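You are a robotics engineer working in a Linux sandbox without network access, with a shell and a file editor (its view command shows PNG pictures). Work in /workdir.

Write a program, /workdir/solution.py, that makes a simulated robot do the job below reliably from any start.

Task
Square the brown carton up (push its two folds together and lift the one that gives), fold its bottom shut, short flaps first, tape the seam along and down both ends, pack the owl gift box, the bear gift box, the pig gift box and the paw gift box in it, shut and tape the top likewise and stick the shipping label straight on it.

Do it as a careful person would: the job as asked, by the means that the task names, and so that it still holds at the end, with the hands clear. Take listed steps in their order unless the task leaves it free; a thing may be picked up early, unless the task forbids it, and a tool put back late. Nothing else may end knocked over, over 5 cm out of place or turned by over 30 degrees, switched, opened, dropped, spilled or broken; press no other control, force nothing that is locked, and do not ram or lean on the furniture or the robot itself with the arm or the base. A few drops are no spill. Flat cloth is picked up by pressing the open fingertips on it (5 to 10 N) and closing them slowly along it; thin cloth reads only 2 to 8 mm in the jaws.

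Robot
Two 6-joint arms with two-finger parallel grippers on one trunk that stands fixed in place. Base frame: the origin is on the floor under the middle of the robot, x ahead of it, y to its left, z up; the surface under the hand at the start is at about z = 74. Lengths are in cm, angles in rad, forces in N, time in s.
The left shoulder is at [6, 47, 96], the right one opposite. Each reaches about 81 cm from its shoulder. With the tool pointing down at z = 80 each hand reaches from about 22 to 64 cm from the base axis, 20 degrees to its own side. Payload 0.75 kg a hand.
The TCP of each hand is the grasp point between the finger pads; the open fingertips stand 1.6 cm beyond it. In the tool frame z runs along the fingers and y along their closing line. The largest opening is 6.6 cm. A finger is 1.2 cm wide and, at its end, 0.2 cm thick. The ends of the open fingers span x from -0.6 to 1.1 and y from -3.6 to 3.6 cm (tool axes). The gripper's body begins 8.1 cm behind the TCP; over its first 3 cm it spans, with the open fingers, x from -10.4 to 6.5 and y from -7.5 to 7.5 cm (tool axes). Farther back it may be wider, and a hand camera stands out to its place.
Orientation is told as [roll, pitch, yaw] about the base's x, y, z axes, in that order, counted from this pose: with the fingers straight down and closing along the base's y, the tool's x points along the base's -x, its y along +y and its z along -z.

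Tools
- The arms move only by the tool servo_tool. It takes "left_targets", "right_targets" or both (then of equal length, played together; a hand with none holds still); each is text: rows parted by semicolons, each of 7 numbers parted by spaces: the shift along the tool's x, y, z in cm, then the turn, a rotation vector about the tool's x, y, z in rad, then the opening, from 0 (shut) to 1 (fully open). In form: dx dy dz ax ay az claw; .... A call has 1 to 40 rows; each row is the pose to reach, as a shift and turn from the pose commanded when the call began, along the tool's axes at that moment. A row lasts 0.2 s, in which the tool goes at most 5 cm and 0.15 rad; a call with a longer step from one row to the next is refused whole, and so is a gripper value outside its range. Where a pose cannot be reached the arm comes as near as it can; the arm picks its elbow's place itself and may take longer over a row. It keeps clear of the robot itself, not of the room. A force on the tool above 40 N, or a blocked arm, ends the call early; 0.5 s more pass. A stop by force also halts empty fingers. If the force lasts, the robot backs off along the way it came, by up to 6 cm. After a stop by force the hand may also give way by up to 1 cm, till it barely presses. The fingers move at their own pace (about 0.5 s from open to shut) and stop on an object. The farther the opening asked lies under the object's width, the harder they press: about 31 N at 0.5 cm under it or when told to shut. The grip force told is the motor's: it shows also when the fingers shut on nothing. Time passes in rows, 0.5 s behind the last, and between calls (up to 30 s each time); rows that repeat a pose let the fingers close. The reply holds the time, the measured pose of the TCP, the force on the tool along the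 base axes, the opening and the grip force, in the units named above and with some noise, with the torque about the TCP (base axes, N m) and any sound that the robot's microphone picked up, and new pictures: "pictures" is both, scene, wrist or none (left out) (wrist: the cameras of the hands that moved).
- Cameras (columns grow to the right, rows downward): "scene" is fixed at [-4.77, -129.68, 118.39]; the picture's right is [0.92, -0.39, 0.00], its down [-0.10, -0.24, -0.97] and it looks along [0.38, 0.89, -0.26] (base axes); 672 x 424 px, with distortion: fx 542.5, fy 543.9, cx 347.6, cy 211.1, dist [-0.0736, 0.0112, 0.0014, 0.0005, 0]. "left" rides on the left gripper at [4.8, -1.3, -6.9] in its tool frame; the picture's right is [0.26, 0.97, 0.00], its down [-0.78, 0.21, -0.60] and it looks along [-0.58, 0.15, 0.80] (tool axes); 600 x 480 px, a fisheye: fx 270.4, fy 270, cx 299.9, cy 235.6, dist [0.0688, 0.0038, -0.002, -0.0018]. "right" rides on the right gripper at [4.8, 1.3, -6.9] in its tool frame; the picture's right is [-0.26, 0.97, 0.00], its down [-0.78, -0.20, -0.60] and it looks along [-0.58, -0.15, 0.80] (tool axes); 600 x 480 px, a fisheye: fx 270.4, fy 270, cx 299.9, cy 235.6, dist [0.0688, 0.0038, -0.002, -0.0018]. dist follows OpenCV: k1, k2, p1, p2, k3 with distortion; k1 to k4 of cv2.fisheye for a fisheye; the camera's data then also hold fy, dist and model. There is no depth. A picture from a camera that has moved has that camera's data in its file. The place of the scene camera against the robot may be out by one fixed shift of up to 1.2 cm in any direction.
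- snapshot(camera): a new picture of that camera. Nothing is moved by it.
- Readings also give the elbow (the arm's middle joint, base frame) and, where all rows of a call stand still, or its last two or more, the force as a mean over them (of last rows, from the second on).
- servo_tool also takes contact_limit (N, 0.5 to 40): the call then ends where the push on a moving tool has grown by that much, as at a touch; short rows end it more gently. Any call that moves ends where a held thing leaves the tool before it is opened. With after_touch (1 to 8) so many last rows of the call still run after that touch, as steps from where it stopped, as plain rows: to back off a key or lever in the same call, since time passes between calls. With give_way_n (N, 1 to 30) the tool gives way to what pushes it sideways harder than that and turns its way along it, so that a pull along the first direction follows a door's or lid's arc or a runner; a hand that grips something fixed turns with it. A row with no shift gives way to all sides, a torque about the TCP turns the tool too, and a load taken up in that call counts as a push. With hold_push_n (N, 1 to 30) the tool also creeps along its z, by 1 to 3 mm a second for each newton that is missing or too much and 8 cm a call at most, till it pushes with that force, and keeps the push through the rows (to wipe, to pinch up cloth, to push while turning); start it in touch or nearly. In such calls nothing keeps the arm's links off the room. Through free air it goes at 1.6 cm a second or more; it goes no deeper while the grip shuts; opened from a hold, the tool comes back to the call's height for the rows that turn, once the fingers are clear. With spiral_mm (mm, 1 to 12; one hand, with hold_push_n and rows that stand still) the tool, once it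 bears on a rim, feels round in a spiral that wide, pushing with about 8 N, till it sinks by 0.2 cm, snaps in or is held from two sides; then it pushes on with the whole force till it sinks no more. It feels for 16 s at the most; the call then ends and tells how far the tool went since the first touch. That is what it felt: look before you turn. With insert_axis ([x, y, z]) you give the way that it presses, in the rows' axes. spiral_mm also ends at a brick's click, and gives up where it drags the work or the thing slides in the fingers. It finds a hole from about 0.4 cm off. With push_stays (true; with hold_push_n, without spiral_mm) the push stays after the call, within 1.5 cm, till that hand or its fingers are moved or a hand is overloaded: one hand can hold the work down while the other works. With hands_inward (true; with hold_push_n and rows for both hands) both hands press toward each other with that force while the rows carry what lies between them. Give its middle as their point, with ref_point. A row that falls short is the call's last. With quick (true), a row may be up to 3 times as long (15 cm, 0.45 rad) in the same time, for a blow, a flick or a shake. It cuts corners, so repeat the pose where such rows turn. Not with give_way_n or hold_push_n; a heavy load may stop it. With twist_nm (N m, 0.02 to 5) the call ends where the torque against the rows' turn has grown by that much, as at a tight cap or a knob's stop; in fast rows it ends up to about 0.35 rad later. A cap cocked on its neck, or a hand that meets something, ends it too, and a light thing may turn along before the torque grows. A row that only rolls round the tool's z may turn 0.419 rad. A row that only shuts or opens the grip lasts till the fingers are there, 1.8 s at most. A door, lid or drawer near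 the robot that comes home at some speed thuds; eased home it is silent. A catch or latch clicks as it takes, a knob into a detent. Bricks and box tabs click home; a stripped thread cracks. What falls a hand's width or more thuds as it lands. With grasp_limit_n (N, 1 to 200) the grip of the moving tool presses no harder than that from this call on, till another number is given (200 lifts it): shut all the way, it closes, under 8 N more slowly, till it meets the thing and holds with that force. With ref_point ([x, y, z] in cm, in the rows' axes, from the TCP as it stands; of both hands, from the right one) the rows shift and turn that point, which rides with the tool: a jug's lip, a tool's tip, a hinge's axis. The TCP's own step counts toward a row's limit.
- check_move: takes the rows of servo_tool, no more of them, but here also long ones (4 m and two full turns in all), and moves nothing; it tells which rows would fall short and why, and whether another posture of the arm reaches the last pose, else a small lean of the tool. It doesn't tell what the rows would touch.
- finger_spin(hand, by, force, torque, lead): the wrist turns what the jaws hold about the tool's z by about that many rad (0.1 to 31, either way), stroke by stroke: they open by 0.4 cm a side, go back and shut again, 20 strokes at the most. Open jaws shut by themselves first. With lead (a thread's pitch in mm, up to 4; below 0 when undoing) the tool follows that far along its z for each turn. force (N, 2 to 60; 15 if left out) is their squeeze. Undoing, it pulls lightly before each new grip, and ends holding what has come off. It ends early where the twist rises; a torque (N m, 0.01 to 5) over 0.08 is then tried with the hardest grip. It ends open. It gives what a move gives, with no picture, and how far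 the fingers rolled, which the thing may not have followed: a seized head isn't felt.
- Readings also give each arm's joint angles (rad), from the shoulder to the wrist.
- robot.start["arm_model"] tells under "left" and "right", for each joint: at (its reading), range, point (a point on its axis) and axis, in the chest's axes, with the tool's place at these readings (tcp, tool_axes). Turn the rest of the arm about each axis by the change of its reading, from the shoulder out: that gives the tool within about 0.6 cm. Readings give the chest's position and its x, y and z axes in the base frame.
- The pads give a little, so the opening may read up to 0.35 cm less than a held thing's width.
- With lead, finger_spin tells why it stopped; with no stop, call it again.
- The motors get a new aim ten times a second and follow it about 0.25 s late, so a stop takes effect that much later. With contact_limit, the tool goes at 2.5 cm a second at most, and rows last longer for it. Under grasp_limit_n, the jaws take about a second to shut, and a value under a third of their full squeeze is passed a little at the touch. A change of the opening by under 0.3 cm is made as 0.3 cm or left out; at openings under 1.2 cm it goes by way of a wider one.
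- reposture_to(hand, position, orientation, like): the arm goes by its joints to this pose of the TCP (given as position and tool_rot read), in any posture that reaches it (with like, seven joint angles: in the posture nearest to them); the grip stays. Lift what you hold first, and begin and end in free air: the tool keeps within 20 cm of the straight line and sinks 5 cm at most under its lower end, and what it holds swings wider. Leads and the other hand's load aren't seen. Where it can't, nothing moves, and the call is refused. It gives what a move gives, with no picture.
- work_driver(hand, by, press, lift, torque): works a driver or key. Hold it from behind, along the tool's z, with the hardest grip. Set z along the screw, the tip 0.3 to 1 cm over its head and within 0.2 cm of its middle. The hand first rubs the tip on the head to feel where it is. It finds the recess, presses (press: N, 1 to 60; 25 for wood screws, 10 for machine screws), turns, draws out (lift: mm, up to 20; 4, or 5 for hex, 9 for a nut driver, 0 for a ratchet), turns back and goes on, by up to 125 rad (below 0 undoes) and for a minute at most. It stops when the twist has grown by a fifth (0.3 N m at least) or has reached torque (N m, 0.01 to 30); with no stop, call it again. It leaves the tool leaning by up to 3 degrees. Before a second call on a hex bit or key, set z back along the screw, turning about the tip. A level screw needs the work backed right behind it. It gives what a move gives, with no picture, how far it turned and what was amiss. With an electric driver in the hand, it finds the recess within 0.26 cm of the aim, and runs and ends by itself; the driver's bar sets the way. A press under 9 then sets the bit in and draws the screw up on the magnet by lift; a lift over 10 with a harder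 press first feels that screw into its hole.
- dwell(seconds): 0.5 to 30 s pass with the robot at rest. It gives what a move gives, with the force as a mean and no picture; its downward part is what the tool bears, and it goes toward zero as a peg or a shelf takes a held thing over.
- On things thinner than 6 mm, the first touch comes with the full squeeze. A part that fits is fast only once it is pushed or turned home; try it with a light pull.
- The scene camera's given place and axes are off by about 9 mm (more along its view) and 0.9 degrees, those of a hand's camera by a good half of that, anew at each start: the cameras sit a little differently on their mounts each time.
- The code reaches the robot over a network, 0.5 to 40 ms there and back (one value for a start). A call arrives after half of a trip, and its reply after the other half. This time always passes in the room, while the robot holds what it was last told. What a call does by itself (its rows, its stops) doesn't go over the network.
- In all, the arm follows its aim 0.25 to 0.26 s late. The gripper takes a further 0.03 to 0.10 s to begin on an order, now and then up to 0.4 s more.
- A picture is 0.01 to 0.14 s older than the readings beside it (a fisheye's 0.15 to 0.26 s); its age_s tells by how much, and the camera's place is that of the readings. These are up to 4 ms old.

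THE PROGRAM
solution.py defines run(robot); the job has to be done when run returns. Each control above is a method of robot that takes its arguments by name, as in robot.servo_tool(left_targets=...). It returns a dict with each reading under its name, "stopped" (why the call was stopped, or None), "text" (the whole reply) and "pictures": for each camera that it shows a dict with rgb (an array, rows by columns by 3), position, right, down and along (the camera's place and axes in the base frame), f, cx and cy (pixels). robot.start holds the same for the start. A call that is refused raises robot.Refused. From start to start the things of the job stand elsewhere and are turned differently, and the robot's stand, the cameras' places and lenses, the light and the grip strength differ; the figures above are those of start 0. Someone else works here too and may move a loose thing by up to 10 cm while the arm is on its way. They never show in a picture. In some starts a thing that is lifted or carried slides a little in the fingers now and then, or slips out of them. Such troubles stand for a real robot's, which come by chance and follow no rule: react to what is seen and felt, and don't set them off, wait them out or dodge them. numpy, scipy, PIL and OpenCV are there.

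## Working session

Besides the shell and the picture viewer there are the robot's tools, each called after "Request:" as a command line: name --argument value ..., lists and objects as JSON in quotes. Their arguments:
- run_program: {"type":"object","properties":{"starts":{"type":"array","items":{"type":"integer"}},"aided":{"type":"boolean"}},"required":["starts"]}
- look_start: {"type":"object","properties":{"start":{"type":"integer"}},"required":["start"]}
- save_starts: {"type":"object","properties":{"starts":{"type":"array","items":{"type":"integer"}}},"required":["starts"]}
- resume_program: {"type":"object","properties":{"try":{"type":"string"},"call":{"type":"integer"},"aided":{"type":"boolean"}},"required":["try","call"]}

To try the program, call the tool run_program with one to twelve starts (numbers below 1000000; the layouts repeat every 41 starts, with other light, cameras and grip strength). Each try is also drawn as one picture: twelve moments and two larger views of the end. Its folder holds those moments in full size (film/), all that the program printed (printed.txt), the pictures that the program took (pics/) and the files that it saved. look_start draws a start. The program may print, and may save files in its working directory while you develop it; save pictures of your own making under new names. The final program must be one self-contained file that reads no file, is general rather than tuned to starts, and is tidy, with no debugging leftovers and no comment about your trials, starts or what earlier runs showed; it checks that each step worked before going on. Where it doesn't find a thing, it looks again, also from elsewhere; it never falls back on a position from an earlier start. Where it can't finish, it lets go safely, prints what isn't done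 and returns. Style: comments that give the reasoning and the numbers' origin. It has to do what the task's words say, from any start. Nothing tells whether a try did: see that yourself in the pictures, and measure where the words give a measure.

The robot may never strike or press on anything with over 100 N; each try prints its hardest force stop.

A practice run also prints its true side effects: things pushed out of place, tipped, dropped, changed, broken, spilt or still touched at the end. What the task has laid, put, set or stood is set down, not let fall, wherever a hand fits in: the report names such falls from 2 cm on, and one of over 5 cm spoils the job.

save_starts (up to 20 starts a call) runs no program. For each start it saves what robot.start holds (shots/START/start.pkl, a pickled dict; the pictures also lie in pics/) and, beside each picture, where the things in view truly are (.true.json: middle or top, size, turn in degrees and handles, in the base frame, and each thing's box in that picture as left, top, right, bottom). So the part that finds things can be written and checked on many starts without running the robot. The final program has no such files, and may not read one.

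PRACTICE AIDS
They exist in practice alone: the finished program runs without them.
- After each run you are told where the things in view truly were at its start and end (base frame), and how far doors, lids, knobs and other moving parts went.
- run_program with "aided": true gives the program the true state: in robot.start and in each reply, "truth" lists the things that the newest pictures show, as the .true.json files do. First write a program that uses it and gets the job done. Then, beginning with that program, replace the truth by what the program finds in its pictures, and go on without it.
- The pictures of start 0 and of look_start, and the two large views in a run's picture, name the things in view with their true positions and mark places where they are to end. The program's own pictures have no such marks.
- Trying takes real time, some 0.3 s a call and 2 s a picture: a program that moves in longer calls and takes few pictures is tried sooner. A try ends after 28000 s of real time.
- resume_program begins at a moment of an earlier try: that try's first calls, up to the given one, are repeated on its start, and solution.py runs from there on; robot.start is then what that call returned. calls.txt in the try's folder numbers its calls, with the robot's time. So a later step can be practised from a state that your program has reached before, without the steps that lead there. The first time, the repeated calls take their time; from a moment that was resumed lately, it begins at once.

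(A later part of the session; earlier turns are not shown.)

```bash
cd /workdir && cat p/80_job.py
```

```text
# ==== The job =====================================================================================

GIFT_SQUEEZE = 10  # holds a gift box, and doesn't dent it
DRAG = -9 * Z  # more than the joints' friction can take away
PAT = -6 * Z  # sticks the label, and hardly bends the flap under it
HOLD_DOWN = -18 * Z  # flattens both long flaps, and keeps the carton from sliding under the gun


# What a hand holds, how wide the fingers stand on it, and how it is put down safely.
Held = namedtuple('Held', 'name thing width put_down')


class Job:
    def __init__(self, robot):
        self.scene = Scene()
        self.things, self.rig = self.scene.things, Rig(robot, self.scene)
        self.eyes = Eyes(self.rig)
        self.folding = self.taping = self.packing = self.packer = self.needed = self.gun_home = None
        self.higher = 0.06  # the fingertips come to rest that much too low
        self.unsure = ()  # flaps that may stand anyhow if the step breaks off
        self.held, self.troubles = {}, (Trouble, robot.Refused)

    @property
    def carton(self):
        return self.things['carton']

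    @carton.setter
    def carton(self, carton):
        self.things['carton'] = carton

    def reach(self, name, plans, *claws, alone=True):
        """Takes the hands to the starts of their plans and looks again from there, since a thing
        may be moved while they are on their way. Returns the plans, put right by that look, or
        none if it was."""
        before, sides = self.things[name].pose, [plan.side for plan in plans]
        if least_room(plans) < -1.5:
            if alone:  # it may have been seen wrongly
                self.eyes.find(name, sides[0])
            raise Trouble(f'there is no room for the hands at the {name}')
        self.rig.rest(*(side for side in SIDES if alone and side not in sides))
        for plan, claw in sorted(zip(plans, claws), key=lambda pair: self.rig.rests(pair[0].side)):
            self.rig.travel(plan.side, plan.path[0], claw)
        if not self.eyes.glance(name, *sides, 'scene'):
            self.eyes.find(name, sides[0])
        elif near(before, self.things[name].pose, 1.5, 6):
            return [plan._replace(path=self.things[name].pose @ inv(before) @ plan.path) for plan in plans]
        return []

    def approach(self, name, planner, *claws, alone=True):
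        """Plans and reaches until the thing is found where it was planned for."""
        for _ in range(3):
            plans = planner(self.things[name])
            if plans := self.reach(name, [plans] if isinstance(plans, Plan) else plans, *claws, alone=alone):
                return plans
        raise Trouble(f'the {name} is not where it seemed to be')

    def carry(self, side, name, put_down):
        hand, thing = self.rig.hands[side], self.things.pop(name)
        hand.hold(thing, inv(thing.pose) @ hand.now)
        self.held[side] = Held(name, thing, hand.width, partial(put_down, side))

    def see_load(self, side, *cameras):
        name, thing, width, _ = self.held[side]
        grip = self.eyes.grip_on(side, name, thing, side, *cameras)
        expect(self.rig.hands[side].width > width / 2, f'the {name} has slipped out')
        return grip

    def release(self, side, claw, thing=None):
        hand, held = self.rig.hands[side], self.held.pop(side)
        self.things[held.name] = thing or held.thing.but(pose=hand.now @ inv(hand.load.grip))
        hand.load = Load()
        self.rig.grip(side, claw)

    def lower(self, side):
        """Sets the load down on the table under the hand."""
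        hand = self.rig.hands[side]
        bulk = moved(hand.now, hand.load.bulk)
        self.rig.move({side: [at(z=TABLE - (bulk[:, 2] - 0.6 * bulk[:, 3]).min()) @ hand.now]}, 5)
        self.release(side, 0.6)
        self.rig.back_off(side)

    # ---- Making room

    def lay_out(self):
        """Chooses where each step is done as if the gift boxes weren't there."""
        self.eyes.survey()
        clear = self.scene.without(*GIFT_SIZES)
        self.taping, plans = choose_taping_spot(clear)
        self.folding, folding = choose_folding_spot(clear, self.taping)
        squaring, opening = choose_squaring_spot(clear, self.carton, self.folding)
        for self.packer in SIDES:  # the left hand is nearer to the boxes, the right one to the carton
            self.packing, packing = choose_packing_spot(clear, self.taping, self.packer)
            if least_room(packing[:len(GIFT_SIZES)]) > 0.3:
                break
        cartons = (self.taping, self.folding, self.packing.but(pose=self.packing.pose @ at(2)), self.packing,
                   Flat(squaring.pose @ at(0, 7)))
        bulk = np.vstack([plan.swept.reshape(-1, 5) for plan in plans + folding + opening + packing]
                         + [moved(carton.pose, carton.bulk) for carton in cartons])
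        self.needed = bulk[bulk[:, 2] - bulk[:, 3] < TABLE + 7]

    def in_the_way(self, name):
        gift = self.things[name]
        later = self.scene.without(carton=self.packing)
        return (gap_between(moved(gift.pose, gift.bulk), self.needed) < 2
                or plan_take_gift(later, name, self.packer).cost > 1.5)

    def make_room(self):
        """A box that the packing hand can't take is first passed to it by the other one."""
        ways = list(itertools.product(SLOTS, SIDES))
        while ways := [way for way in ways if self.in_the_way(way[0])]:
            name, side = min(ways, key=lambda way: (
                plan_take_gift(self.scene, *way).cost + 3 * (way[1] != self.packer)))
            self.take_gift(name, side)
            self.park_gift(side)
            ways = [way for way in ways if way not in ((name, side), (name, OTHER[self.packer]))]

    def take_gift(self, name, side, carton=None):
        rig, hand = self.rig, self.rig.hands[side]
        plan, = self.approach(name, lambda _: plan_take_gift(self.scene, name, side, carton), 1.0)
        before = self.things[name].pose
        rig.glide({side: plan.path[1:2]})
        expect(self.eyes.glance(name, side) and near(before, self.things[name].pose, 1.5, 10),
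               f'the {name} box is not under the hand')
        goal = self.things[name].pose @ inv(before) @ plan.path[2]
        rig.move({side: [goal @ at(z=-4), goal]}, 4, contact_limit=12)
        expect(hand.miss[2] < self.things[name].half[2] - 0.5, f'a finger met the {name} box')
        expect(4.3 < rig.grip(side, 0, GIFT_SQUEEZE) < 5.9, f'the {name} box is not in the fingers')
        self.carry(side, name, self.park_gift)
        rig.move({side: plan_lift(self.scene, hand).path})

    def park_gift(self, side):
        rig, gift = self.rig, self.held[side].thing
        scene = self.scene.without(later=self.packing) if side == self.packer else self.scene
        plan = plan_park_gift(scene, gift, side, rig.hands[side].load.grip, self.needed, self.packer)
        spot = plan.path[-1] @ inv(rig.hands[side].load.grip)
        rig.travel(side, plan.path[0])
        grip = self.see_load(side)
        rig.move({side: at(z=vec(2, -0.2)) @ spot @ grip}, 5)
        self.release(side, 1.0, gift.but(pose=spot))
        rig.glide({side: [spot @ grip @ at(z=-8)]})

    # ---- Squaring up

    def drag(self, chooser):
        """The carton doesn't follow exactly, so its goal is chosen anew after each stroke."""
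        rig, claw = self.rig, float(isinstance(self.carton, Carton))

        def stroke(side, path, *_):
            sunk = rig.press(side, path[1], DRAG) @ inv(path[1])
            way = place(path[-2]) - place(path[1])
            pull = DRAG + 0.4 * norm(DRAG) * way / max(norm(way), 4)  # against the table's friction
            return side, [*(Push(sunk @ pose, pull) for pose in path[1:-1]), Push(sunk @ path[-2], DRAG), *path[-2:]]

        for _ in range(6):
            strokes = plan_drag(self.scene, self.carton, chooser()[0])
            if not strokes:
                return
            if plans := self.reach('carton', strokes[0], claw, claw):
                rig.move(dict(itertools.starmap(stroke, plans)), 5)
                self.carton = self.carton.but(pose=plans[0].path[-1] @ inv(plans[0].path[0]) @ self.carton.pose)
                self.eyes.find('carton', RIGHT, 30, 80)

    def touch_table(self, side, pose):
        """How much higher than thought the fingertips meet the table, starting from this pose."""
        self.rig.glide({side: [at(z=1.5) @ pose]}, 5)
        expect(self.rig.move({side: [at(z=-2.5) @ pose]}, 2, contact_limit=5), 'the table is not felt')
        return self.rig.hands[side].now[2, 3] - pose[2, 3]

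    def raise_walls(self):
        """The left fingertips stand on the table as a stop. The right ones push the other fold
        toward them and lift it, then lead it round, pressing toward its crease to stay on it.

        The push opens the carton only if it meets the fold within about 0.15 cm of its middle. The
        way in which a try fails tells whether the next must be higher or lower. A fold that has
        risen already can't be met so exactly, and is caught between half open fingers.
        """
        rig, fork = self.rig, isinstance(self.carton, Carton)
        left, right = self.approach('carton', lambda carton: plan_square(self.scene, *flattened(carton)),
                                    0, 0.45 * fork)
        flat, risen = flattened(self.carton)
        turn = flat.pose[:3, :3]
        stop = at(z=self.touch_table(LEFT, left.path[1])) @ left.path[2]
        raised_by = at(*turn @ (0, 2, 0.5)) if fork else at(z=self.touch_table(RIGHT, right.path[1]) + self.higher)
        beside, fold = raised_by @ right.path[2:4]
        for _ in range(2):  # each time trims the hand to the height
            rig.glide({RIGHT: [at(z=1) @ beside, beside, blend(beside, fold, 0.4)]}, 4)
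        rig.move({LEFT: [stop, Push(stop, -8 * Z)], RIGHT: [fold]}, 3)

        def spoke(angle):
            return turn @ (0, cos(angle), -sin(angle))

        def pushes(angle, less=0):
            squeeze = np.interp(angle, (10, 30, 80, 110, OVERBEND), (hardest_squeeze(flat), 9, 7, 7, 3)) - less
            diagonal = WIDTH * spoke(angle) + LENGTH * spoke(0)
            force = squeeze * diagonal / norm(diagonal) + np.interp(angle, (10, 80), (0, 8)) * spoke(angle)
            return (Push(stop, -0.5 * squeeze * spoke(0) - 8 * Z),
                    Push(at(*2 * WIDTH * (spoke(risen) - spoke(angle))) @ fold, force))

        def squeeze_along(angles, less=0, stay=0):
            """Tells how far apart the folds are then."""
            angles = np.maximum(angles, risen)
            rig.move(dict(zip(SIDES, zip(*(pushes(angle, less) for angle in angles)))), 3, stay)
            if rig.right.miss @ spoke(angles[-1]) > 1.8:
                self.higher -= 0.15
                raise Trouble('the fingertips slipped over the fold')
            return apart(rig.left.now, rig.right.now)[0]

        # At 30 degrees the folds are 1.3 cm nearer to each other, unless the carton only tilts.
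        shut = squeeze_along((risen, 5), stay=8) - 0.6
        if squeeze_along((14, 22, 30)) > shut and not fork:
            self.higher += 0.15
            squeeze_along((22, 14, 7, risen), 3)
            raise Trouble('the carton does not open')
        squeeze_along(range(40, 81, 10))
        self.carton = raised(Flat(flat.pose @ at(0, 1)), 90)
        rig.move({LEFT: [stop, *left.path[3:]]})
        rig.move({RIGHT: [pushes(angle)[1] for angle in np.linspace(90, OVERBEND, 5)]}, 4)
        rig.wait(15)
        rig.move({RIGHT: [Push(pose, force * share) for share, (_, (pose, force)) in
                          zip((0.6, 0.4, 0.3, 0.2, 0), map(pushes, (125, 115, 105, 95, 85)))]}, 3)
        rig.glide({RIGHT: [at(*turn @ (0, -4, 4)) @ rig.right.aim]})

    def see_walls(self):
        """How far the short walls have risen."""
        flat, _ = flattened(self.carton)
        shapes = [flat, *(raised(flat, angle) for angle in (20, 40, 60, 80))]
        flat, risen = flattened(self.eyes.find('carton', RIGHT, 30, 60, shapes))
        if risen < 10:
            self.carton = flat
        return risen

    def square_up(self):
        for enough in (83, 83, 78, 78):  # folding the flaps draws the last few degrees straight
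            if self.see_walls() > enough:
                return
            if isinstance(self.carton, Flat):
                self.drag(lambda: choose_squaring_spot(self.scene, self.carton, self.folding))
            self.raise_walls()
        raise Trouble('the carton does not stay square')

    def stand_up(self):
        rig, goal = self.rig, self.carton.put_at(self.packing if self.carton.floored else self.folding)
        if self.carton.upright:
            return
        plan, = self.approach('carton', lambda tube: plan_stand(self.scene, tube, goal), 0.9)
        rig.move({RIGHT: plan.path[1:2]}, 5)
        self.pinch(RIGHT)
        rig.move({RIGHT: plan.path[2:-1]})
        self.release(RIGHT, 0.6, goal)
        rig.glide({RIGHT: plan.path[-1:]})

    def pinch(self, side):
        if not 0.1 < self.rig.grip(side, 0) < 0.7:
            self.rig.grip(side, 0.6)
            raise Trouble('the flap is not in the fingers')
        self.carry(side, 'carton', self.lower)

    # ---- Folding

    def slide(self, side, goal, leaving=None):
        """`leaving` is the way out for the other hand, if that is still at the carton."""
        rig, beside = self.rig, self.rig.hands[OTHER[side]].bulk() if leaving else NOTHING
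        plan, = self.approach('carton', lambda carton: plan_slide(self.scene, carton, goal, side, beside),
                              0.6, alone=not leaving)
        rig.move({side: plan.path[1:2]}, 6)
        self.pinch(side)
        if leaving:
            rig.glide(leaving)
        rig.move({side: plan.path[2:-1]}, 6)
        self.release(side, 0.6)
        rig.glide({side: plan.path[-1:]})

    def lead_to(self, goal, within=1.5):
        for _ in range(4):
            carton = self.eyes.find('carton', LEFT)
            goal = carton.put_at(goal)
            if near(carton.pose, goal.pose, within, 3.3 * within):
                return
            self.slide(RIGHT, goal)
        raise Trouble('the carton does not get to its place')

    def bend(self, pair, angle, seconds, rest):
        """Holds a pair of flaps at an angle until their creases have set, to come to `rest`. A flap
        takes about 4 N. A hand that waits pushes back, or presses down if its flap is shut."""
        plans = self.approach('carton', lambda carton: plan_bend(self.scene, carton, pair, angle), 0, 0)
        tips = place(np.array([plan.path for plan in plans]))
        steps = np.diff(tips, axis=1)
        pushes = steps * (np.clip(np.arange(steps.shape[1]) - 1, 0, 4) / np.maximum(norm(steps), 0.1))[..., None]
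        waits, shut = norm(steps)[..., None] < 0.01, tips[:, 1:, 2:] < self.carton.pose[2, 3] + 0.7
        pushes = np.where(waits, np.where(shut, DRAG, pushes[::-1] * (-1, -1, 0)), pushes)
        self.unsure = pair
        self.rig.move({plan.side: list(map(Push, plan.path[1:], push)) for plan, push in zip(plans, pushes)}, 5)
        expect(all(norm(hand.miss) < 2 for hand in self.rig.hands.values()), 'a flap is jammed')
        self.rig.wait(seconds)
        self.rig.glide({plan.side: plan.path[::-1] for plan in plans})
        self.carton = self.carton.with_flaps(pair, rest)
        self.eyes.find('carton', LEFT, 30)
        self.unsure = ()
        return self.carton.flaps[list(pair)].mean()

    def splay(self, pair, rest):
        if self.carton.flaps[list(pair)].max() > rest / 2:
            self.bend(pair, SPLAY[rest], 10, rest)

    def fold_short(self):
        """The long flaps jam on short ones that stand more than about 6 degrees open."""
        self.lead_to(self.folding)
        self.splay(LONG, EASED)
        for more in (0, 6, 12):
            if self.bend(SHORT, SHORT_FOLD + more, 25, 90) > 85:
                return
        raise Trouble('the short flaps spring open')

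    def fold_long(self):
        self.lead_to(self.taping)
        expect(self.bend(LONG, LONG_FOLD, 20, 53) > 42, 'the long flaps spring open')

    # ---- Taping

    def right_gun(self):
        """A gun that has slipped out may lie anyhow."""
        rig = self.rig
        for _ in range(6):
            gun = self.eyes.find('gun', RIGHT, 32, 70, self.things['gun'].fallen())
            if gun.upright and plan_take_gun(self.scene, gun).room > 0:
                return
            plan, = self.approach('gun', lambda gun: plan_right_gun(self.scene, gun, self.gun_home), 0.9)
            rig.move({RIGHT: plan.path[1:2]}, 6)
            if rig.grip(RIGHT, 0) > 1.4:
                rig.move({RIGHT: plan.path[2:-1]}, 6)
            rig.grip(RIGHT, 1.0)
            self.things['gun'] = Gun(rig.right.now @ inv(plan.path[1]) @ self.things['gun'].pose).fallen()[0]
            rig.glide({RIGHT: [rig.right.aim @ inv(plan.path[-2]) @ plan.path[-1]]})

    def take_gun(self):
        rig = self.rig
        if self.gun_home:
            self.right_gun()
        expect(self.eyes.find('gun', RIGHT, 24, 80).upright, 'the gun does not lie on its proper side')
        plan, = self.approach('gun', partial(plan_take_gun, self.scene), 0.8)
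        rig.move({RIGHT: plan.path[1:]}, 6)
        expect(1.4 < rig.grip(RIGHT, 0) < 2.6, 'the handle is not in the fingers')
        self.gun_home = self.gun_home or self.things['gun']
        self.carry(RIGHT, 'gun', partial(self.put_gun_back, inv(self.things['gun'].pose) @ rig.right.now))
        rig.move({RIGHT: [at(z=8) @ rig.right.aim]})

    def put_gun_back(self, first_grip, side):
        rig, hand = self.rig, self.rig.hands[side]
        rig.travel(side, plan_put_gun(self.gun_home, first_grip, hand.load.grip)[1][0])
        spot, path = plan_put_gun(self.gun_home, first_grip, self.see_load(side, 'scene'))
        rig.travel(side, path[0])
        rig.move({side: path[1:]}, 6)
        self.release(side, 0.8, Gun(spot))
        self.gun_home = None
        rig.glide({side: [at(z=13) @ hand.aim]})

    def return_gun(self):
        if self.gun_home and RIGHT not in self.held:
            self.take_gun()
        if self.gun_home:
            self.held[RIGHT].put_down()

    def tape(self):
        rig = self.rig
        if self.carton.flaps[list(LONG)].min() < 30:
            self.fold_long()
        self.take_gun()
        holds = plan_hold(self.scene, self.carton)
        rig.travel(LEFT, holds[0].path[0], 1.0)
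        expect(self.eyes.glance('carton', LEFT, 'scene'), 'the carton is not seen')
        holds = plan_hold(self.scene, self.carton)
        rig.move({LEFT: holds[0].path[:1]})
        rig.press(LEFT, holds[0].path[1], HOLD_DOWN, 1.2)
        self.carton, self.unsure = self.carton.with_flaps(range(4), 90), LONG
        self.eyes.glance('carton', LEFT, 'scene')
        frame = self.carton.pose
        rig.travel(RIGHT, frame @ gun_at(*TAPE_START[0, :3]) @ self.see_load(RIGHT, 'scene'))
        grip = self.see_load(RIGHT, 'scene')

        def roll(keys, speed=3):
            """The left hand pushes back, so that the carton doesn't slide."""
            along = np.outer(keys[:, 3], frame[:3, 0])
            rig.move({LEFT: [Push(rig.left.aim, HOLD_DOWN - 0.6 * force) for force in along],
                      RIGHT: list(map(Push, frame @ gun_at(*keys.T[:3]) @ grip, along + keys[:, 4:] * Z))}, speed)

        roll(TAPE_START, 4)
        roll(TAPE_UP[:2], 1)  # slowly, until the tape has taken hold
        roll(TAPE_UP[2:])
        rig.move({LEFT: [rig.left.aim, at(z=5) @ rig.left.aim]})
        rig.left.claw = 0
        rig.move({LEFT: holds[1].path[:1]})
        rig.press(LEFT, holds[1].path[1], HOLD_DOWN)
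        roll(TAPE_ON)
        rig.heard = ''
        for key in TAPE_CUT:
            if 'snap' not in rig.heard:
                roll(key[None], 4)
        roll(TAPE_OFF, 8)
        rig.glide({LEFT: [rig.left.aim, holds[1].path[0]]})
        rig.rest(LEFT)
        self.unsure = ()
        self.attempt('put the gun back', self.return_gun)
        stuck = (self.eyes.sees_tape(RIGHT, -1) + self.eyes.sees_tape(LEFT, 1)) / 2
        self.unsure = () if stuck > 0.6 else LONG
        expect(stuck == 1, 'the tape has not stuck all along')

    # ---- Turning over and packing

    def turn_over(self):
        """A long flap that the carton stands on locks the short ones if it leans in by only 2
        degrees. So the left hand sways the carton on them while the right finger creeps in."""
        rig = self.rig
        if self.carton.floored:  # it slipped out on the way
            return self.stand_up()
        left, right = self.approach('carton', lambda carton: [
            plan_steady(self.scene, carton), plan_turn_over(self.scene, carton, self.packing)], 0, 0.45)
        along, across = self.carton.pose[:3, :2].T
        pinned = rig.press(LEFT, left.path[1], -12 * Z)
        rig.glide({RIGHT: right.path[1:2]})
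        rig.move({LEFT: [Push(at(*y * across) @ pinned, -12 * Z) for y in (0, *(-0.6, 0.6) * 6, 0)],
                  RIGHT: [*blend(*right.path[1:3], np.linspace(0.15, 0.7, 13)), Push(right.path[2], 5 * along)]}, 1.3)
        self.pinch(RIGHT)
        rig.move({RIGHT: right.path[2:3], LEFT: [pinned, left.path[0]]})
        rig.rest(LEFT)
        rig.move({RIGHT: right.path[3:-2]})
        self.release(RIGHT, 0.45, self.packing.with_flaps(SHORT + LONG, 0))
        # The inner finger is wedged between two flaps by now, and would take the carton along.
        self.slide(LEFT, self.packing, leaving={RIGHT: right.path[-2:]})

    def open_top(self):
        self.lead_to(self.packing)
        for pair in (LONG, SHORT):
            self.splay(pair, SPLAYED[pair[0]])

    def pack(self, name):
        rig, side, hand = self.rig, self.packer, self.rig.hands[self.packer]
        self.lead_to(self.packing, 3)
        self.take_gift(name, side, self.carton)
        for _ in range(2):
            rig.travel(side, plan_pack(self.scene, self.carton, name, side, hand.load.grip).path[0])
            self.see_load(side)
            # The box hides much of the carton, so this look only tells whether that was moved.
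            before = self.carton
            if self.eyes.glance('carton', side, 'scene') and near(before.pose, self.carton.pose, 1.2, 5):
                self.carton = before
        plan = plan_pack(self.scene, self.carton, name, side, hand.load.grip)
        expect(plan.room > -0.5, f'the hand does not get into the carton with the {name} box')
        rig.move({side: [*plan.path[:-1], at(z=-0.2) @ plan.path[-1]]}, 5)
        goal = self.carton.pose @ at(*slot(name)) @ rz(plan.choice.turn)
        self.release(side, min((hand.width + 1) / JAW, 1), self.held[side].thing.but(pose=goal))
        rig.glide({side: plan.path[-2::-1]}, 6)
        if not self.eyes.glance(name, side):
            self.eyes.find(name, side, 24, 85)
        expect(apart(self.things[name].pose, goal)[0] < 1.5, f'the {name} box is not in its place')
        del self.things[name]

    # ---- The label

    def take_label(self):
        """It is too thin to be felt in the fingers, so a look at the feeder has to tell."""
        rig = self.rig
        self.eyes.find('feeder', LEFT, 20)
        self.drag(lambda: choose_labelling_spot(self.scene, self.carton))
        plan, = self.approach('feeder', partial(plan_take_label, self.scene), 0.5)
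        rig.glide({LEFT: plan.path[1:2]}, 6)
        rig.move({LEFT: plan.path[2:3]}, 3)
        rig.grip(LEFT, 0)
        rig.move({LEFT: plan.path[3:]}, 4)
        expect(not self.eyes.sees_paint('feeder', LEFT), 'the label has stayed on the feeder')
        rig.left.hold(Label, label_grip(plan.choice))

    def lay_label(self):
        """The right fingertips pin the label down, since its glue clings to the left ones."""
        rig, eyes = self.rig, self.eyes
        plan = plan_lay_label(self.scene, self.carton, rig.left.load.grip)
        rig.travel(LEFT, plan.path[0])
        eyes.aim(RIGHT, Label(rig.left.now @ inv(rig.left.load.grip)).middle, 24, 70)
        grip = eyes.grip_on(LEFT, 'label', Label(None), RIGHT)
        eyes.glance('carton', RIGHT, 'scene')
        plan = plan_lay_label(self.scene, self.carton, grip)
        label = Label(label_spot(self.carton, plan.choice))
        rig.travel(LEFT, plan.path[0])
        rig.move({LEFT: plan.path[1:2]}, 3)
        pin = plan_pat(self.scene, label, [(0, 0)], plan.swept[1])
        rig.travel(RIGHT, pin.path[0], 0)
        rig.press(RIGHT, pin.path[1], PAT)
        self.things['label'], rig.left.load = label, Load()
        rig.grip(LEFT, 0.2)
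        rig.glide({LEFT: plan.path[2:]}, 4)
        rig.glide({RIGHT: [rig.right.aim, pin.path[0]]})

    def pat_label(self):
        rig, spots = self.rig, lattice((-4.2, 0, 4.2), (-2.4, 2.4))
        plan, = self.approach('label', lambda label: plan_pat(self.scene, label, spots), 0)
        sunk = rig.press(RIGHT, plan.path[1], PAT) @ inv(plan.path[1])
        pats = [key for spot in sunk @ plan.path[1:]
                for key in (at(z=1.5) @ spot, spot, Push(spot, PAT), spot, at(z=1.5) @ spot)]
        rig.glide({RIGHT: [*pats[3:], at(z=6) @ pats[-1]]}, 5)
        self.eyes.find('label', RIGHT, 24, 80)
        self.eyes.glance('carton', RIGHT, 'scene')
        lies = inv(self.carton.pose) @ self.things['label'].pose
        corners = np.abs(apply(lies, Label.outline[:, 0]))[:, :2]
        expect(abs(wrap(yaw(lies), 180)) < 8 and (corners < (LENGTH + BOARD, WIDTH + BOARD)).all(),
               'the label does not lie straight on the top')

    # ---- All of it

    def steps(self):
        def closing(end):
            return [(f'fold the short {end} flaps', self.fold_short),
                    (f'fold the long {end} flaps', self.fold_long), (f'tape the {end}', self.tape)]

        return [('find the things and lay the work out', self.lay_out),
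                ('make room', self.make_room), ('square the carton up', self.square_up),
                ('stand it up', self.stand_up), *closing('bottom'), ('turn it over', self.turn_over),
                ('open its top', self.open_top),
                *((f'pack the {name} gift box', partial(self.pack, name)) for name in SLOTS),
                *closing('top'), ('take the label', self.take_label),
                ('lay the label on', self.lay_label), ('press the label down', self.pat_label),
                ('put the gun back', self.return_gun)]

    def let_go(self):
        """Takes the hands out of a step that went wrong, puts down what they hold, and looks at
        what the step may have left in disorder."""
        rig, fallen = self.rig, {}
        rig.wait(1.5)
        for side in (RIGHT, LEFT):
            held, hand = self.held.get(side), rig.hands[side]
            if held and hand.width < held.width / 2:
                shapes = held.thing.but(pose=hand.now @ inv(hand.load.grip)).fallen()
                fallen[held.name] = side, 34, 75, shapes[1:]
                self.release(side, 1.0, shapes[0])
            if side not in self.held or held.name != 'carton':
                with suppress(*self.troubles):
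                    rig.back_off(side)
        for held in list(self.held.values()):
            held.put_down()
        for name, search in fallen.items():
            self.eyes.find(name, *search)
        if self.unsure:
            self.eyes.find('carton', LEFT, 30, or_else=[self.carton.with_flaps(self.unsure, angles)
                                                        for angles in lattice(*[(-20, 20, 55)] * 2)])
        self.unsure = ()

    def attempt(self, title, step):
        for _ in range(6):
            try:
                step()
                return True
            except self.troubles as trouble:
                print(f'Could not {title}: {trouble}')
            with suppress(*self.troubles):
                self.let_go()
            if self.held:
                break
        return False


def run(robot):
    job = Job(robot)
    steps = job.steps()
    while steps and job.attempt(*steps[0]):
        del steps[0]
    if not job.held:
        job.attempt('take the hands away', partial(job.rig.rest, *SIDES))
    print('Not done: ' + '; '.join(title for title, _ in steps) if steps else 'Done.')
```

```bash
cd /workdir && cat p/70_plans.py | sed -n 1,330p
```

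```text
# ==== Planning the steps ==========================================================================
# Each planner lists the ways in which a step could be done and returns the one with most room.

PAD = at(z=0.5)  # the pads bear 0.5 cm behind the fingertips; a held thing swivels about that point
ALL_ROUND = range(-180, 180, 45)


def plan_look(scene, hand, beside, target, distance, slope, azimuth=None):
    """A pose from which the hand's camera looks down on a point at about this slope. The point is
    put some 20 degrees from the fingers' line, where the open fingers hide nothing."""
    o = options(azimuth=range(-180, 180, 20), slope=slope - vec(0, 10, 20, 30, -10),
                roll=range(-180, 180, 30), off=(8, 20, 32), far=(1, 0.85, 1.2))
    paths = (at(*target) @ rz(o.azimuth) @ ry(o.slope) @ rx(o.roll) @ at(-distance * o.far)
             @ ry(o.off - 90) @ DOWN @ at(*-CAMERA[hand.side]))
    cost = ((o.slope - slope) / 15) ** 2 + ((o.off - 20) / 20) ** 2 + (4 * (o.far - 1)) ** 2
    cost += norm(posture(hand.side, paths)[0] - posture(hand.side, hand.aim)[0]) / 300
    if azimuth is not None:
        cost += (wrap(o.azimuth - azimuth) / 25) ** 2
    return scene.best(hand.side, paths, 1, scene.blocks(), o, cost, hand.load.bulk, beside, 3.5)


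def plan_tour(scene, side, beside, random):
    """Nine poses that look at the things, in postures as unlike each other as can be."""
    marks = np.array([place(block.pose) for block in scene.blocks()])
    o = options(draw=range(1500))
    targets = 0.7 * random.choice(marks, o.draw.shape) + 0.3 * marks.mean(0)
    azimuth, slope, roll, far = random.uniform((-180, 30, -70, 20), (180, 90, 70, 34), o.draw.T.shape + (4,)).T
    paths = (at(*np.moveaxis(targets, -1, 0)) @ rz(azimuth) @ ry(slope) @ rx(roll) @ at(-far) @ ry(-70)
             @ DOWN @ at(*-CAMERA[side]))
    plans = scene.ranked(side, paths, 1, scene.blocks(), o, beside=beside, enough=5, count=90)
    poses = np.array([plan.path[0] for plan in plans if plan.room > 4])
    expect(len(poses) >= 9, f'the {side} hand has no room to look round')
    joints, chosen = posture(side, poses)[0] / (20, 15, 25, 25, 18, 80), [0]
    while len(chosen) < 9:
        chosen.append(norm(joints[:, None] - joints[chosen]).min(1).argmax())
    return poses[sorted(chosen, key=lambda k: -joints[k, 5])]


# ---- Gift boxes

def plan_take_gift(scene, name, side, carton=None):
    """Across a side that fits the jaws, at the box's middle, so that it hangs in balance; and, if
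    it is to go into a carton, with a grip that gets it there."""
    gift = scene.things[name]
    fits = [a for a, half in ((0, gift.half[1]), (90, gift.half[0])) if 2 * half < JAW - 1]
    o = options(azimuth=[a + turn for a in fits for turn in (0, 180)],
                lean=(-25, -12, 0, 10, 20, 28, 36, 45), tilt=(0, -12, 12),
                along=vec(0, -0.25, 0.25, -0.5, 0.5) * gift.half[0])
    grips = rz(o.azimuth) @ at(o.along) @ pointing(0, o.lean, 0, o.tilt) @ PAD
    cost = ((o.lean - PACKING_LEAN) / 15) ** 2 + (o.tilt / 8) ** 2 + o.along ** 2
    plans = scene.ranked(side, gift.pose @ grips @ at(z=vec(-13, -6, 0)), 1, scene.blocks(name), o, cost,
                         enough=1.2, count=12 if carton else 1)
    if carton:
        plans = [tightened(plan, plan_pack(scene, carton, name, side, inv(gift.pose) @ plan.path[-1]).room)
                 for plan in plans]
    return min(plans, key=lambda plan: plan.cost)


def plan_lift(scene, hand):
    """Straight up, or first aside if the box lies under the label or a flap."""
    o = options(aside=(0, 2, 4), azimuth=ALL_ROUND)
    aside = o.aside * vec(0.5, 1, 1, 1, 1)
    paths = at(aside * cos(o.azimuth), aside * sin(o.azimuth), vec(0.8, 1.2, 3, 5, 8)) @ hand.aim
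    return scene.best(hand.side, paths, hand.width / JAW, scene.blocks(), o, o.aside / 10, hand.load.bulk, enough=1)


def plan_park_gift(scene, gift, side, grip, needed, packer):
    """To a free place that the other steps don't need, within easy reach of the hand that packs.
    The other hand may also choose a needed place, from which the box is then moved on."""
    radius = norm(gift.half[:2])
    spots = lattice(range(22, 64, 2), range(-50, 44, 2), [TABLE + gift.half[2]])
    there = balls(spots[:, None], radius)
    free = np.array([scene.gaps(there, scene.blocks()).min(1), scene.inside_edge(spots) - radius + 1,
                     gap_between(there, needed)])
    crowded, outside, in_the_way = np.maximum(5 - free, 0) ** 2 / 2 + 99 * (free < 1)
    reach = norm(spots[:, None, :2] - [SHOULDER[side][:2], SHOULDER[packer][:2]])
    costs = (crowded + outside + np.minimum(in_the_way, 999 if side == packer else 4)
             + (np.maximum(np.abs(reach - 46).max(1) - 8, 0) / 3) ** 2 + norm(spots - place(gift.pose)) / 30)
    o = options(spot=np.argsort(costs)[:300], turn=range(0, 360, 20))
    k = o.spot.astype(int)
    paths = at(spots[k, 0], spots[k, 1], spots[k, 2] + vec(7, 0)) @ rz(o.turn) @ grip
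    plans = scene.ranked(side, paths, 1, scene.blocks(), o,
                         costs[k] + np.abs(wrap(o.turn - yaw(gift.pose))) / 200, enough=3, count=400)

    def later(plan):
        taking = plan_take_gift(scene.without(gift=gift.but(pose=plan.path[-1] @ inv(grip))), 'gift', packer)
        yield tightened(taking, 6 * taking.room, 3)

    return cheapest([(plan.cost, plan) for plan in plans], later)[0]


# The order of packing, and for each box how far from the seam it goes and on top of which. The
# short flaps have to swing far into the carton to stay shut, so the boxes go in two stacks across
# its middle, where those flaps leave 6 cm free. The two lower ones go first, since the hand's camera
# would not pass a finished stack.
SLOTS = {'owl': (-3.2, None), 'pig': (5.0, None), 'paw': (4.8, 'pig'), 'bear': (-3.2, 'owl')}
PACKING_LEAN = 28  # lifts the hand's bracket over the rim, and still keeps its camera off the boxes


def slot(name):
    """The box's middle in the carton's frame."""
    y, below = SLOTS[name]
    return vec(0, y, BOARD - WALL + GIFT_SIZES[name][2] / 2 + (GIFT_SIZES[below][2] if below else 0))


def plan_pack(scene, carton, name, side, grip):
    """Down near the middle, out to the slot below the rim but above the other boxes, and down.

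    The box may come down a little tilted; it then stands on an edge and settles when let go.
    """
    half, (_, y, z) = vec(*GIFT_SIZES[name]) / 2, slot(name)
    o = options(turn=range(-90, 181, 90 if half[0] == half[1] else 180),
                pitch=(0, -6, 6, -14, 14), tilt=(0, -8, 8))
    attitude = rz(o.turn) @ rx(o.tilt) @ ry(o.pitch)
    heights = z - half[2] + np.abs(attitude[..., 2, :3]) @ half + vec(19, 9, 5.5, 0)
    paths = carton.pose @ at(0, y * vec(0.3, 0.5, 1, 1), heights) @ attitude @ grip
    packed = [Block(carton.pose @ at(*slot(other)) @ rz(90), vec(*GIFT_SIZES[other]) / 2, 1)
              for other in itertools.takewhile(name.__ne__, SLOTS)]
    blocks = scene.blocks('carton', *SLOTS) + worked_on(carton.blocks(), 0.1) + packed
    return scene.best(side, paths, 0.92, blocks, o, (o.pitch / 10) ** 2 + (o.tilt / 10) ** 2, enough=1.5)


# ---- Squaring up

def plan_stroke(scene, carton, goal, handles, claw=0):
    """Fingertips that are pressed on the carton at these handles slide it over the table."""
    o = options(azimuth=(0, -45, -90), lean=(0, 15, 30, 42), roll=ALL_ROUND)
    track, blocks = blend(carton.pose, goal, vec(0, 0, 0.33, 0.67, 1, 1)), scene.blocks('carton')
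    hands = at(z=vec(5, 0, 0, 0, 0, 5)) @ pointing(o.azimuth, o.lean, o.roll)
    plans = [scene.ranked(side, track @ at(*handle) @ hands, claw, blocks, o,
                          (o.lean / 40) ** 2 + np.abs(o.roll) / 400, count=20) for side, handle in handles.items()]
    *left, right = best_pair(*plans) if LEFT in handles else plans[0][:1]
    sweep = moved(track, carton.bulk)
    gaps = scene.gaps(sweep, blocks)[:, len(FIXED) + 2:]
    spare = (gaps - np.minimum(gaps[0], 1.5)).min(initial=0)
    return [*left, tightened(right, 2 + 2 * spare)._replace(swept=np.concatenate([right.swept, sweep], 1))]


def plan_drag(scene, carton, goal):
    """The strokes that get it there. The flat carton turns as it likes under one hand, so two press
    on the ends of the wall that it lies on. The right one may first have to fetch it nearer."""
    if goal is carton:
        return []
    if isinstance(carton, Carton):
        return [plan_stroke(scene, carton, goal.pose, {RIGHT: (0, 0, 0.3)}, 1)]  # astride the tape
    both = {LEFT: (0, 9, 0.7), RIGHT: (0, -10, 1.1)}
    ways = [[plan_stroke(scene, carton, goal.pose, both)]]
    for share in (0.6, 1) * bool(least_room(ways[0][0]) < 1):
        nearer = Flat(at(*share * (goal.middle - carton.middle)) @ carton.pose)
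        ways.append([plan_stroke(scene, carton, nearer.pose, {RIGHT: (0, -WIDTH, 1.2)}),
                     plan_stroke(scene, nearer, goal.pose, both)])
    return min(ways, key=lambda way: sum(plan.cost + 1 for plan in itertools.chain(*way)))


def on_arc(angle):
    """Where the right fold is, in the flat carton's frame, when the short walls have risen so."""
    return at(0, -LENGTH - 2 * WIDTH * cos(angle), BOARD / 2 + 2 * WIDTH * sin(angle))


OVERBEND = 133  # creases spring back by some 45 degrees, and the walls' go no further than 135


def hardest_squeeze(flat):
    """The right arm stops as blocked once a push bends its first joint by about 7 degrees."""
    lever = abs(apply(inv(flat.pose), [SHOULDER[RIGHT]])[0, 0])
    return min(625 / lever, 15)


def plan_square(scene, flat, risen=Flat.ANGLE):
    """The ends of shut fingers against the two folds, leaning so that nothing else touches them.
    A flat pad would bear on both layers and hold them shut."""
    o = options(x=(0, -2.5, 2.5), lean=(35, 40, 46), swing=(0, -20, 20, -40, 40), roll=(90, -90))
    cost = (o.x / 3) ** 2 + (o.swing / 30) ** 2
    blocks = scene.blocks('carton')
    wall = Block(flat.pose @ at(0, LENGTH) @ rx(5) @ at(z=WIDTH), vec(DEPTH, 0.2, WIDTH), 5)
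    paths = (flat.pose @ at(o.x, LENGTH + vec(2.2, 2.2, 0.3, 5, 12), vec(8, 0, 0, 6, 17))
             @ pointing(o.swing - 90, o.lean, o.roll))
    left = scene.best(LEFT, paths, 0, blocks + [wall], o, cost + ((o.lean - 42) / 15) ** 2)
    way = np.concatenate([at(0, -LENGTH - 2 * WIDTH - 2.2, vec(8, 0)), at(0, -2.2) @ on_arc(vec(risen)),
                          on_arc(np.linspace(risen, OVERBEND, 6))])
    paths = flat.pose @ at(o.x) @ way @ pointing(o.swing + 90, o.lean, o.roll)
    cost += ((o.lean - 35) / 15) ** 2 + ((o.x - left.choice.x) / 3) ** 2 + max(14 - hardest_squeeze(flat), 0) ** 2
    right = scene.best(RIGHT, paths, 0, blocks, o, cost)
    # Overbent, the left wall leans far out, and the carton may have slid 2 cm that way.
    leaning = flat.pose @ at(0, LENGTH + 2) @ rx(90 - OVERBEND) @ at(z=WIDTH)
    sweep = moved(leaning, filling((DEPTH, 0.2, WIDTH), 0.8))
    return tightened(left, scene.gaps(sweep, blocks).min()), right


def plan_stand(scene, tube, goal):
    """The upper bottom flap is pinched close to its crease, where it hardly bends. The carton is
    tipped onto its top flaps and turned, just clear of the table."""
    o = options(roll=(0, 180), lean=(0, -10, 10, -20, 20), short=(0.8, 2.2), turn=(0, 180), lift=(3, 9))
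    grip = at(0, WIDTH + BOARD / 2, o.short) @ pointing(0, o.lean, o.roll)
    slanted = at(0, WIDTH + BOARD / 2, o.short) @ pointing(0, o.lean, o.roll, -10)  # clears the bench
    middle = tube.pose @ at(z=-WALL / 2)
    share, tipped = vec(0, 0.05, 0.15, 0.4, 0.7, 1, 1), vec(90, 60, 30, 0, 0, 0, 0)
    x, y, _ = (place(middle) + np.outer(share, place(goal.pose) - place(middle))).T
    z = (TABLE + (WIDTH + BOARD) * sin(tipped) + (goal.height - WALL / 2) * cos(tipped)
         + o.lift * vec(1, 1, 1, 1, 1, 1, 0))
    track = (at(x, y, z) @ rz(yaw(middle) + share * wrap(yaw(goal.pose) + o.turn - yaw(middle)))
             @ rx(tipped) @ at(z=WALL / 2))
    paths = chain(tube.pose @ at(0, vec(0.5, 0), vec(11, 0)) @ slanted, track @ grip, at(z=9.5) @ track[:, -1:] @ grip)
    cost = (o.lean / 15) ** 2 + o.short / 2 + o.lift / 20
    blocks = scene.blocks('carton')
    frames = chain(np.tile(tube.pose, (1, 2, 1, 1)), track, track[:, -1:])
    sweeps = moved(track, tube.bulk)
    cost = cost[:, 0] + np.maximum(2 - scene.gaps(sweeps, blocks).min((1, 2)), 0) ** 2
    flap = Block(frames @ tube.parts[3].pose @ at(z=-1.5), tube.parts[3].half, 9)
    return scene.best(RIGHT, paths, 0.9, blocks + [flap], o, cost)


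# ---- Flaps

def flap_way(flap, other, angle):
    """A fingertip's way from above and beside a flap round its crease, in the crease's frame. It
    goes nearer to the crease as the flap turns in, not to run off it.

    Long flaps, and short ones that stand unlike, would shove the carton aside rather than both
    give. So the one that is further in goes first, while the other fingertip braces the carton
    near its crease; then the first pins the carton down."""
    levers = np.ones(4)
    if angle < 0:
        stages = np.linspace(max(flap, other), angle, 5)
    elif angle > 90 and (min(flap, other) > 45 or abs(flap - other) < 15):
        stages = np.linspace(min(flap, other, 50), angle, 5)
    elif flap > other:
        stages = min(flap, 50), np.clip(flap, 0, 50), 90, 90, angle
    else:
        stages, levers = (min(flap, 50), *[np.clip(flap, -10, 50)] * 2, 90, angle), (1, 0.4, 0.4, 1)
    times = np.linspace(0, 4, 17)
    angles = np.interp(times, range(5), stages)
    radii = (np.interp(angles * np.sign(angle), (-45, 0, 45, 90, 130), (7, 6.3, 6.3, 5.3, 4.8))
             * np.interp(times, (0, 1, 2, 2.25), levers))
    ends = vec(FLAP, radii[0]) * sin(angles[0])
    beside = ends.min() - 2.7 if angle > 0 else ends.max() + 2.9
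    above = max(FLAP * cos(flap) + 3, FLAP * cos(other) + 3, 7)
    return at(np.r_[beside, beside, radii * sin(angles)], 0,
              np.r_[above, radii[0] * cos(angles[0]), radii * cos(angles)])


def plan_bend(scene, carton, pair, angle):
    """The hands push opposite flaps along one line, so that the light carton stays where it is.
    Short flaps jam if it is out of square; they are pushed so much off that line as squares it."""
    # Past 90 degrees a finger that leans more would bear on the rim.
    lean = 10 if angle < 0 else 42 if angle <= 90 else 0
    o = options(lean=lean + vec(0, -12, 8), tilt=(0, -15, 15, -28, 28, -40, 40), roll=ALL_ROUND)
    cost = ((o.lean - lean) / 15) ** 2 + (o.tilt / 35) ** 2 + (o.roll % 90) / 200
    hands = at(0, np.clip(carton.skew / 3, -1.5, 1.5) * (angle > 90)) @ pointing(0, o.lean, o.roll, o.tilt)
    panels = [block for i, block in enumerate(carton.blocks()) if i not in pair]
    blocks = scene.blocks('carton') + worked_on(panels, 3)
    creases = carton.pose @ carton.but(skew=0).creases  # a flap that is led askew may catch on the rim
    leftness = norm(place(creases) - SHOULDER[RIGHT]) - norm(place(creases) - SHOULDER[LEFT])
    pair = sorted(pair, key=lambda flap: -leftness[flap])

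    def plans(aside):
        return best_pair(*(
            scene.ranked(side, creases[flaps[0]] @ at(0, aside * MIRROR[side]) @ flap_way(*carton.flaps[flaps], angle)
                         @ hands, 0, blocks, o, cost + aside ** 2 / 6, enough=1.5, count=30)
            for side, flaps in zip(SIDES, (pair, pair[::-1]))))

    best = plans(0)
    for aside in (2, -2):
        if total_cost(best) > aside ** 2 / 3 + 0.5:
            best = min(best, plans(aside), key=total_cost)
    return best


def plan_slide(scene, carton, goal, side=RIGHT, beside=NOTHING):
    """One flap is pinched down to its crease, and the carton is led over the table by it."""
    standing = [i for i in range(4) if abs(carton.flaps[i]) < 55]
    expect(standing, 'no flap stands up to lead the carton by')
    o = options(flap=standing, roll=(90, -90), tilt=(0, -15, 15), short=(0.8, 2.5))
    flap = o.flap.astype(int)
    share = vec(0, 0, 0.25, 0.5, 0.75, 1, 1)
    track = (at(*np.outer(place(goal.pose) - place(carton.pose), share)) @ carton.pose
             @ rz(share * wrap(yaw(goal.pose) - yaw(carton.pose), 180)))
    creases = track @ carton.creases[flap] @ ry(carton.flaps[flap])
    paths = creases @ at(z=o.short + vec(10, 0, 0, 0, 0, 0, 10)) @ pointing(0, 0, o.roll, o.tilt)
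    cost = (o.tilt / 20) ** 2 + o.short / 2 + (carton.flaps[flap] / 40) ** 2
    edge = Block(creases @ at(z=FLAP / 2 - 1.5), vec(0.2, WIDTH, FLAP / 2), 9)
    return scene.best(side, paths, 0.6, scene.blocks('carton') + [edge], o, cost, beside=beside)


# ---- Taping

# The nose-heavy gun may swivel in the fingers until its handle rests against the palm. So the
# hand takes it leaning most of that way, and the carton is taped where both leans are in reach.
GUN_HANG, GUN_STOP = 43, 60


def gun_grip(hang):
    """The hand in the gun's frame: at the front of the handle, which is nearest to its balance,
    and with the camera toward the nose, so that the handle has room to swivel up."""
    return at(4.85) @ pointing(0, hang, 180) @ PAD


def gun_at(x, z, tilt):
    """The gun in the carton's frame, with its roller at x and z and its handle `tilt` ahead. It is
    aimed beside the seam by what the wrist gives under its weight."""
    return at(x, -0.5, z) @ ry(90 + tilt) @ rx(-90) @ at(*-Gun.ROLLER)


def plan_take_gun(scene, gun):
    """The wrist's end stop may be in the way; a grip a little askew just turns the gun."""
    o = options(askew=(0, -4, 4, -8, 8, -12, 12), hang=GUN_HANG - vec(0, 7, 14))
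    paths = gun.pose @ at(4.85, 0, vec(13, 5, 0)) @ rz(o.askew) @ at(-4.85) @ gun_grip(o.hang)
    scene = scene.without('gun')
    scene.bare = np.maximum(scene.bare, 3)  # there is no other grip, whatever lies near
    return scene.best(RIGHT, paths, 0.8, scene.blocks(), o,
                      (o.askew / 10) ** 2 + ((o.hang - GUN_HANG) / 12) ** 2, enough=1)


def plan_put_gun(home, first_grip, grip):
    """Nose first; then the handle is lowered, and swivels back in the fingers. The gun is turned a
    little if the wrist would come too near straight on that way. Returns its pose and the hand's."""
    turns, share, nose = np.arange(-12, 13, 2), np.linspace(1, 0, 7), at(24.3, 0, -Gun.HEIGHT)
    swivel = max(to_steps(first_grip @ inv(grip))[4], 0)
    spots = home.pose @ at(4.85) @ rz(turns) @ at(-4.85)
    paths = spots[:, None] @ nose @ ry(share * swivel) @ inv(nose) @ blend(first_grip, grip, share)
    paths = chain(at(z=5) @ paths[:, :1], paths)
    best = np.argmin(shortfall(joint_room(*posture(RIGHT, paths)).min(1), 1.5) + (turns / 12) ** 2)
    return spots[best], paths[best]


def plan_right_gun(scene, gun, home):
    """A fallen gun is led over the table by its handle, as far toward its place as the arm can.
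    One that stands is rolled until it tips onto its proper side; one on the wrong side, until it
    stands. Where there is no room to roll it, it is only fetched."""
    rolled = 90 * round(atan2(gun.pose[2, 1], gun.pose[2, 2]) / 90)
```

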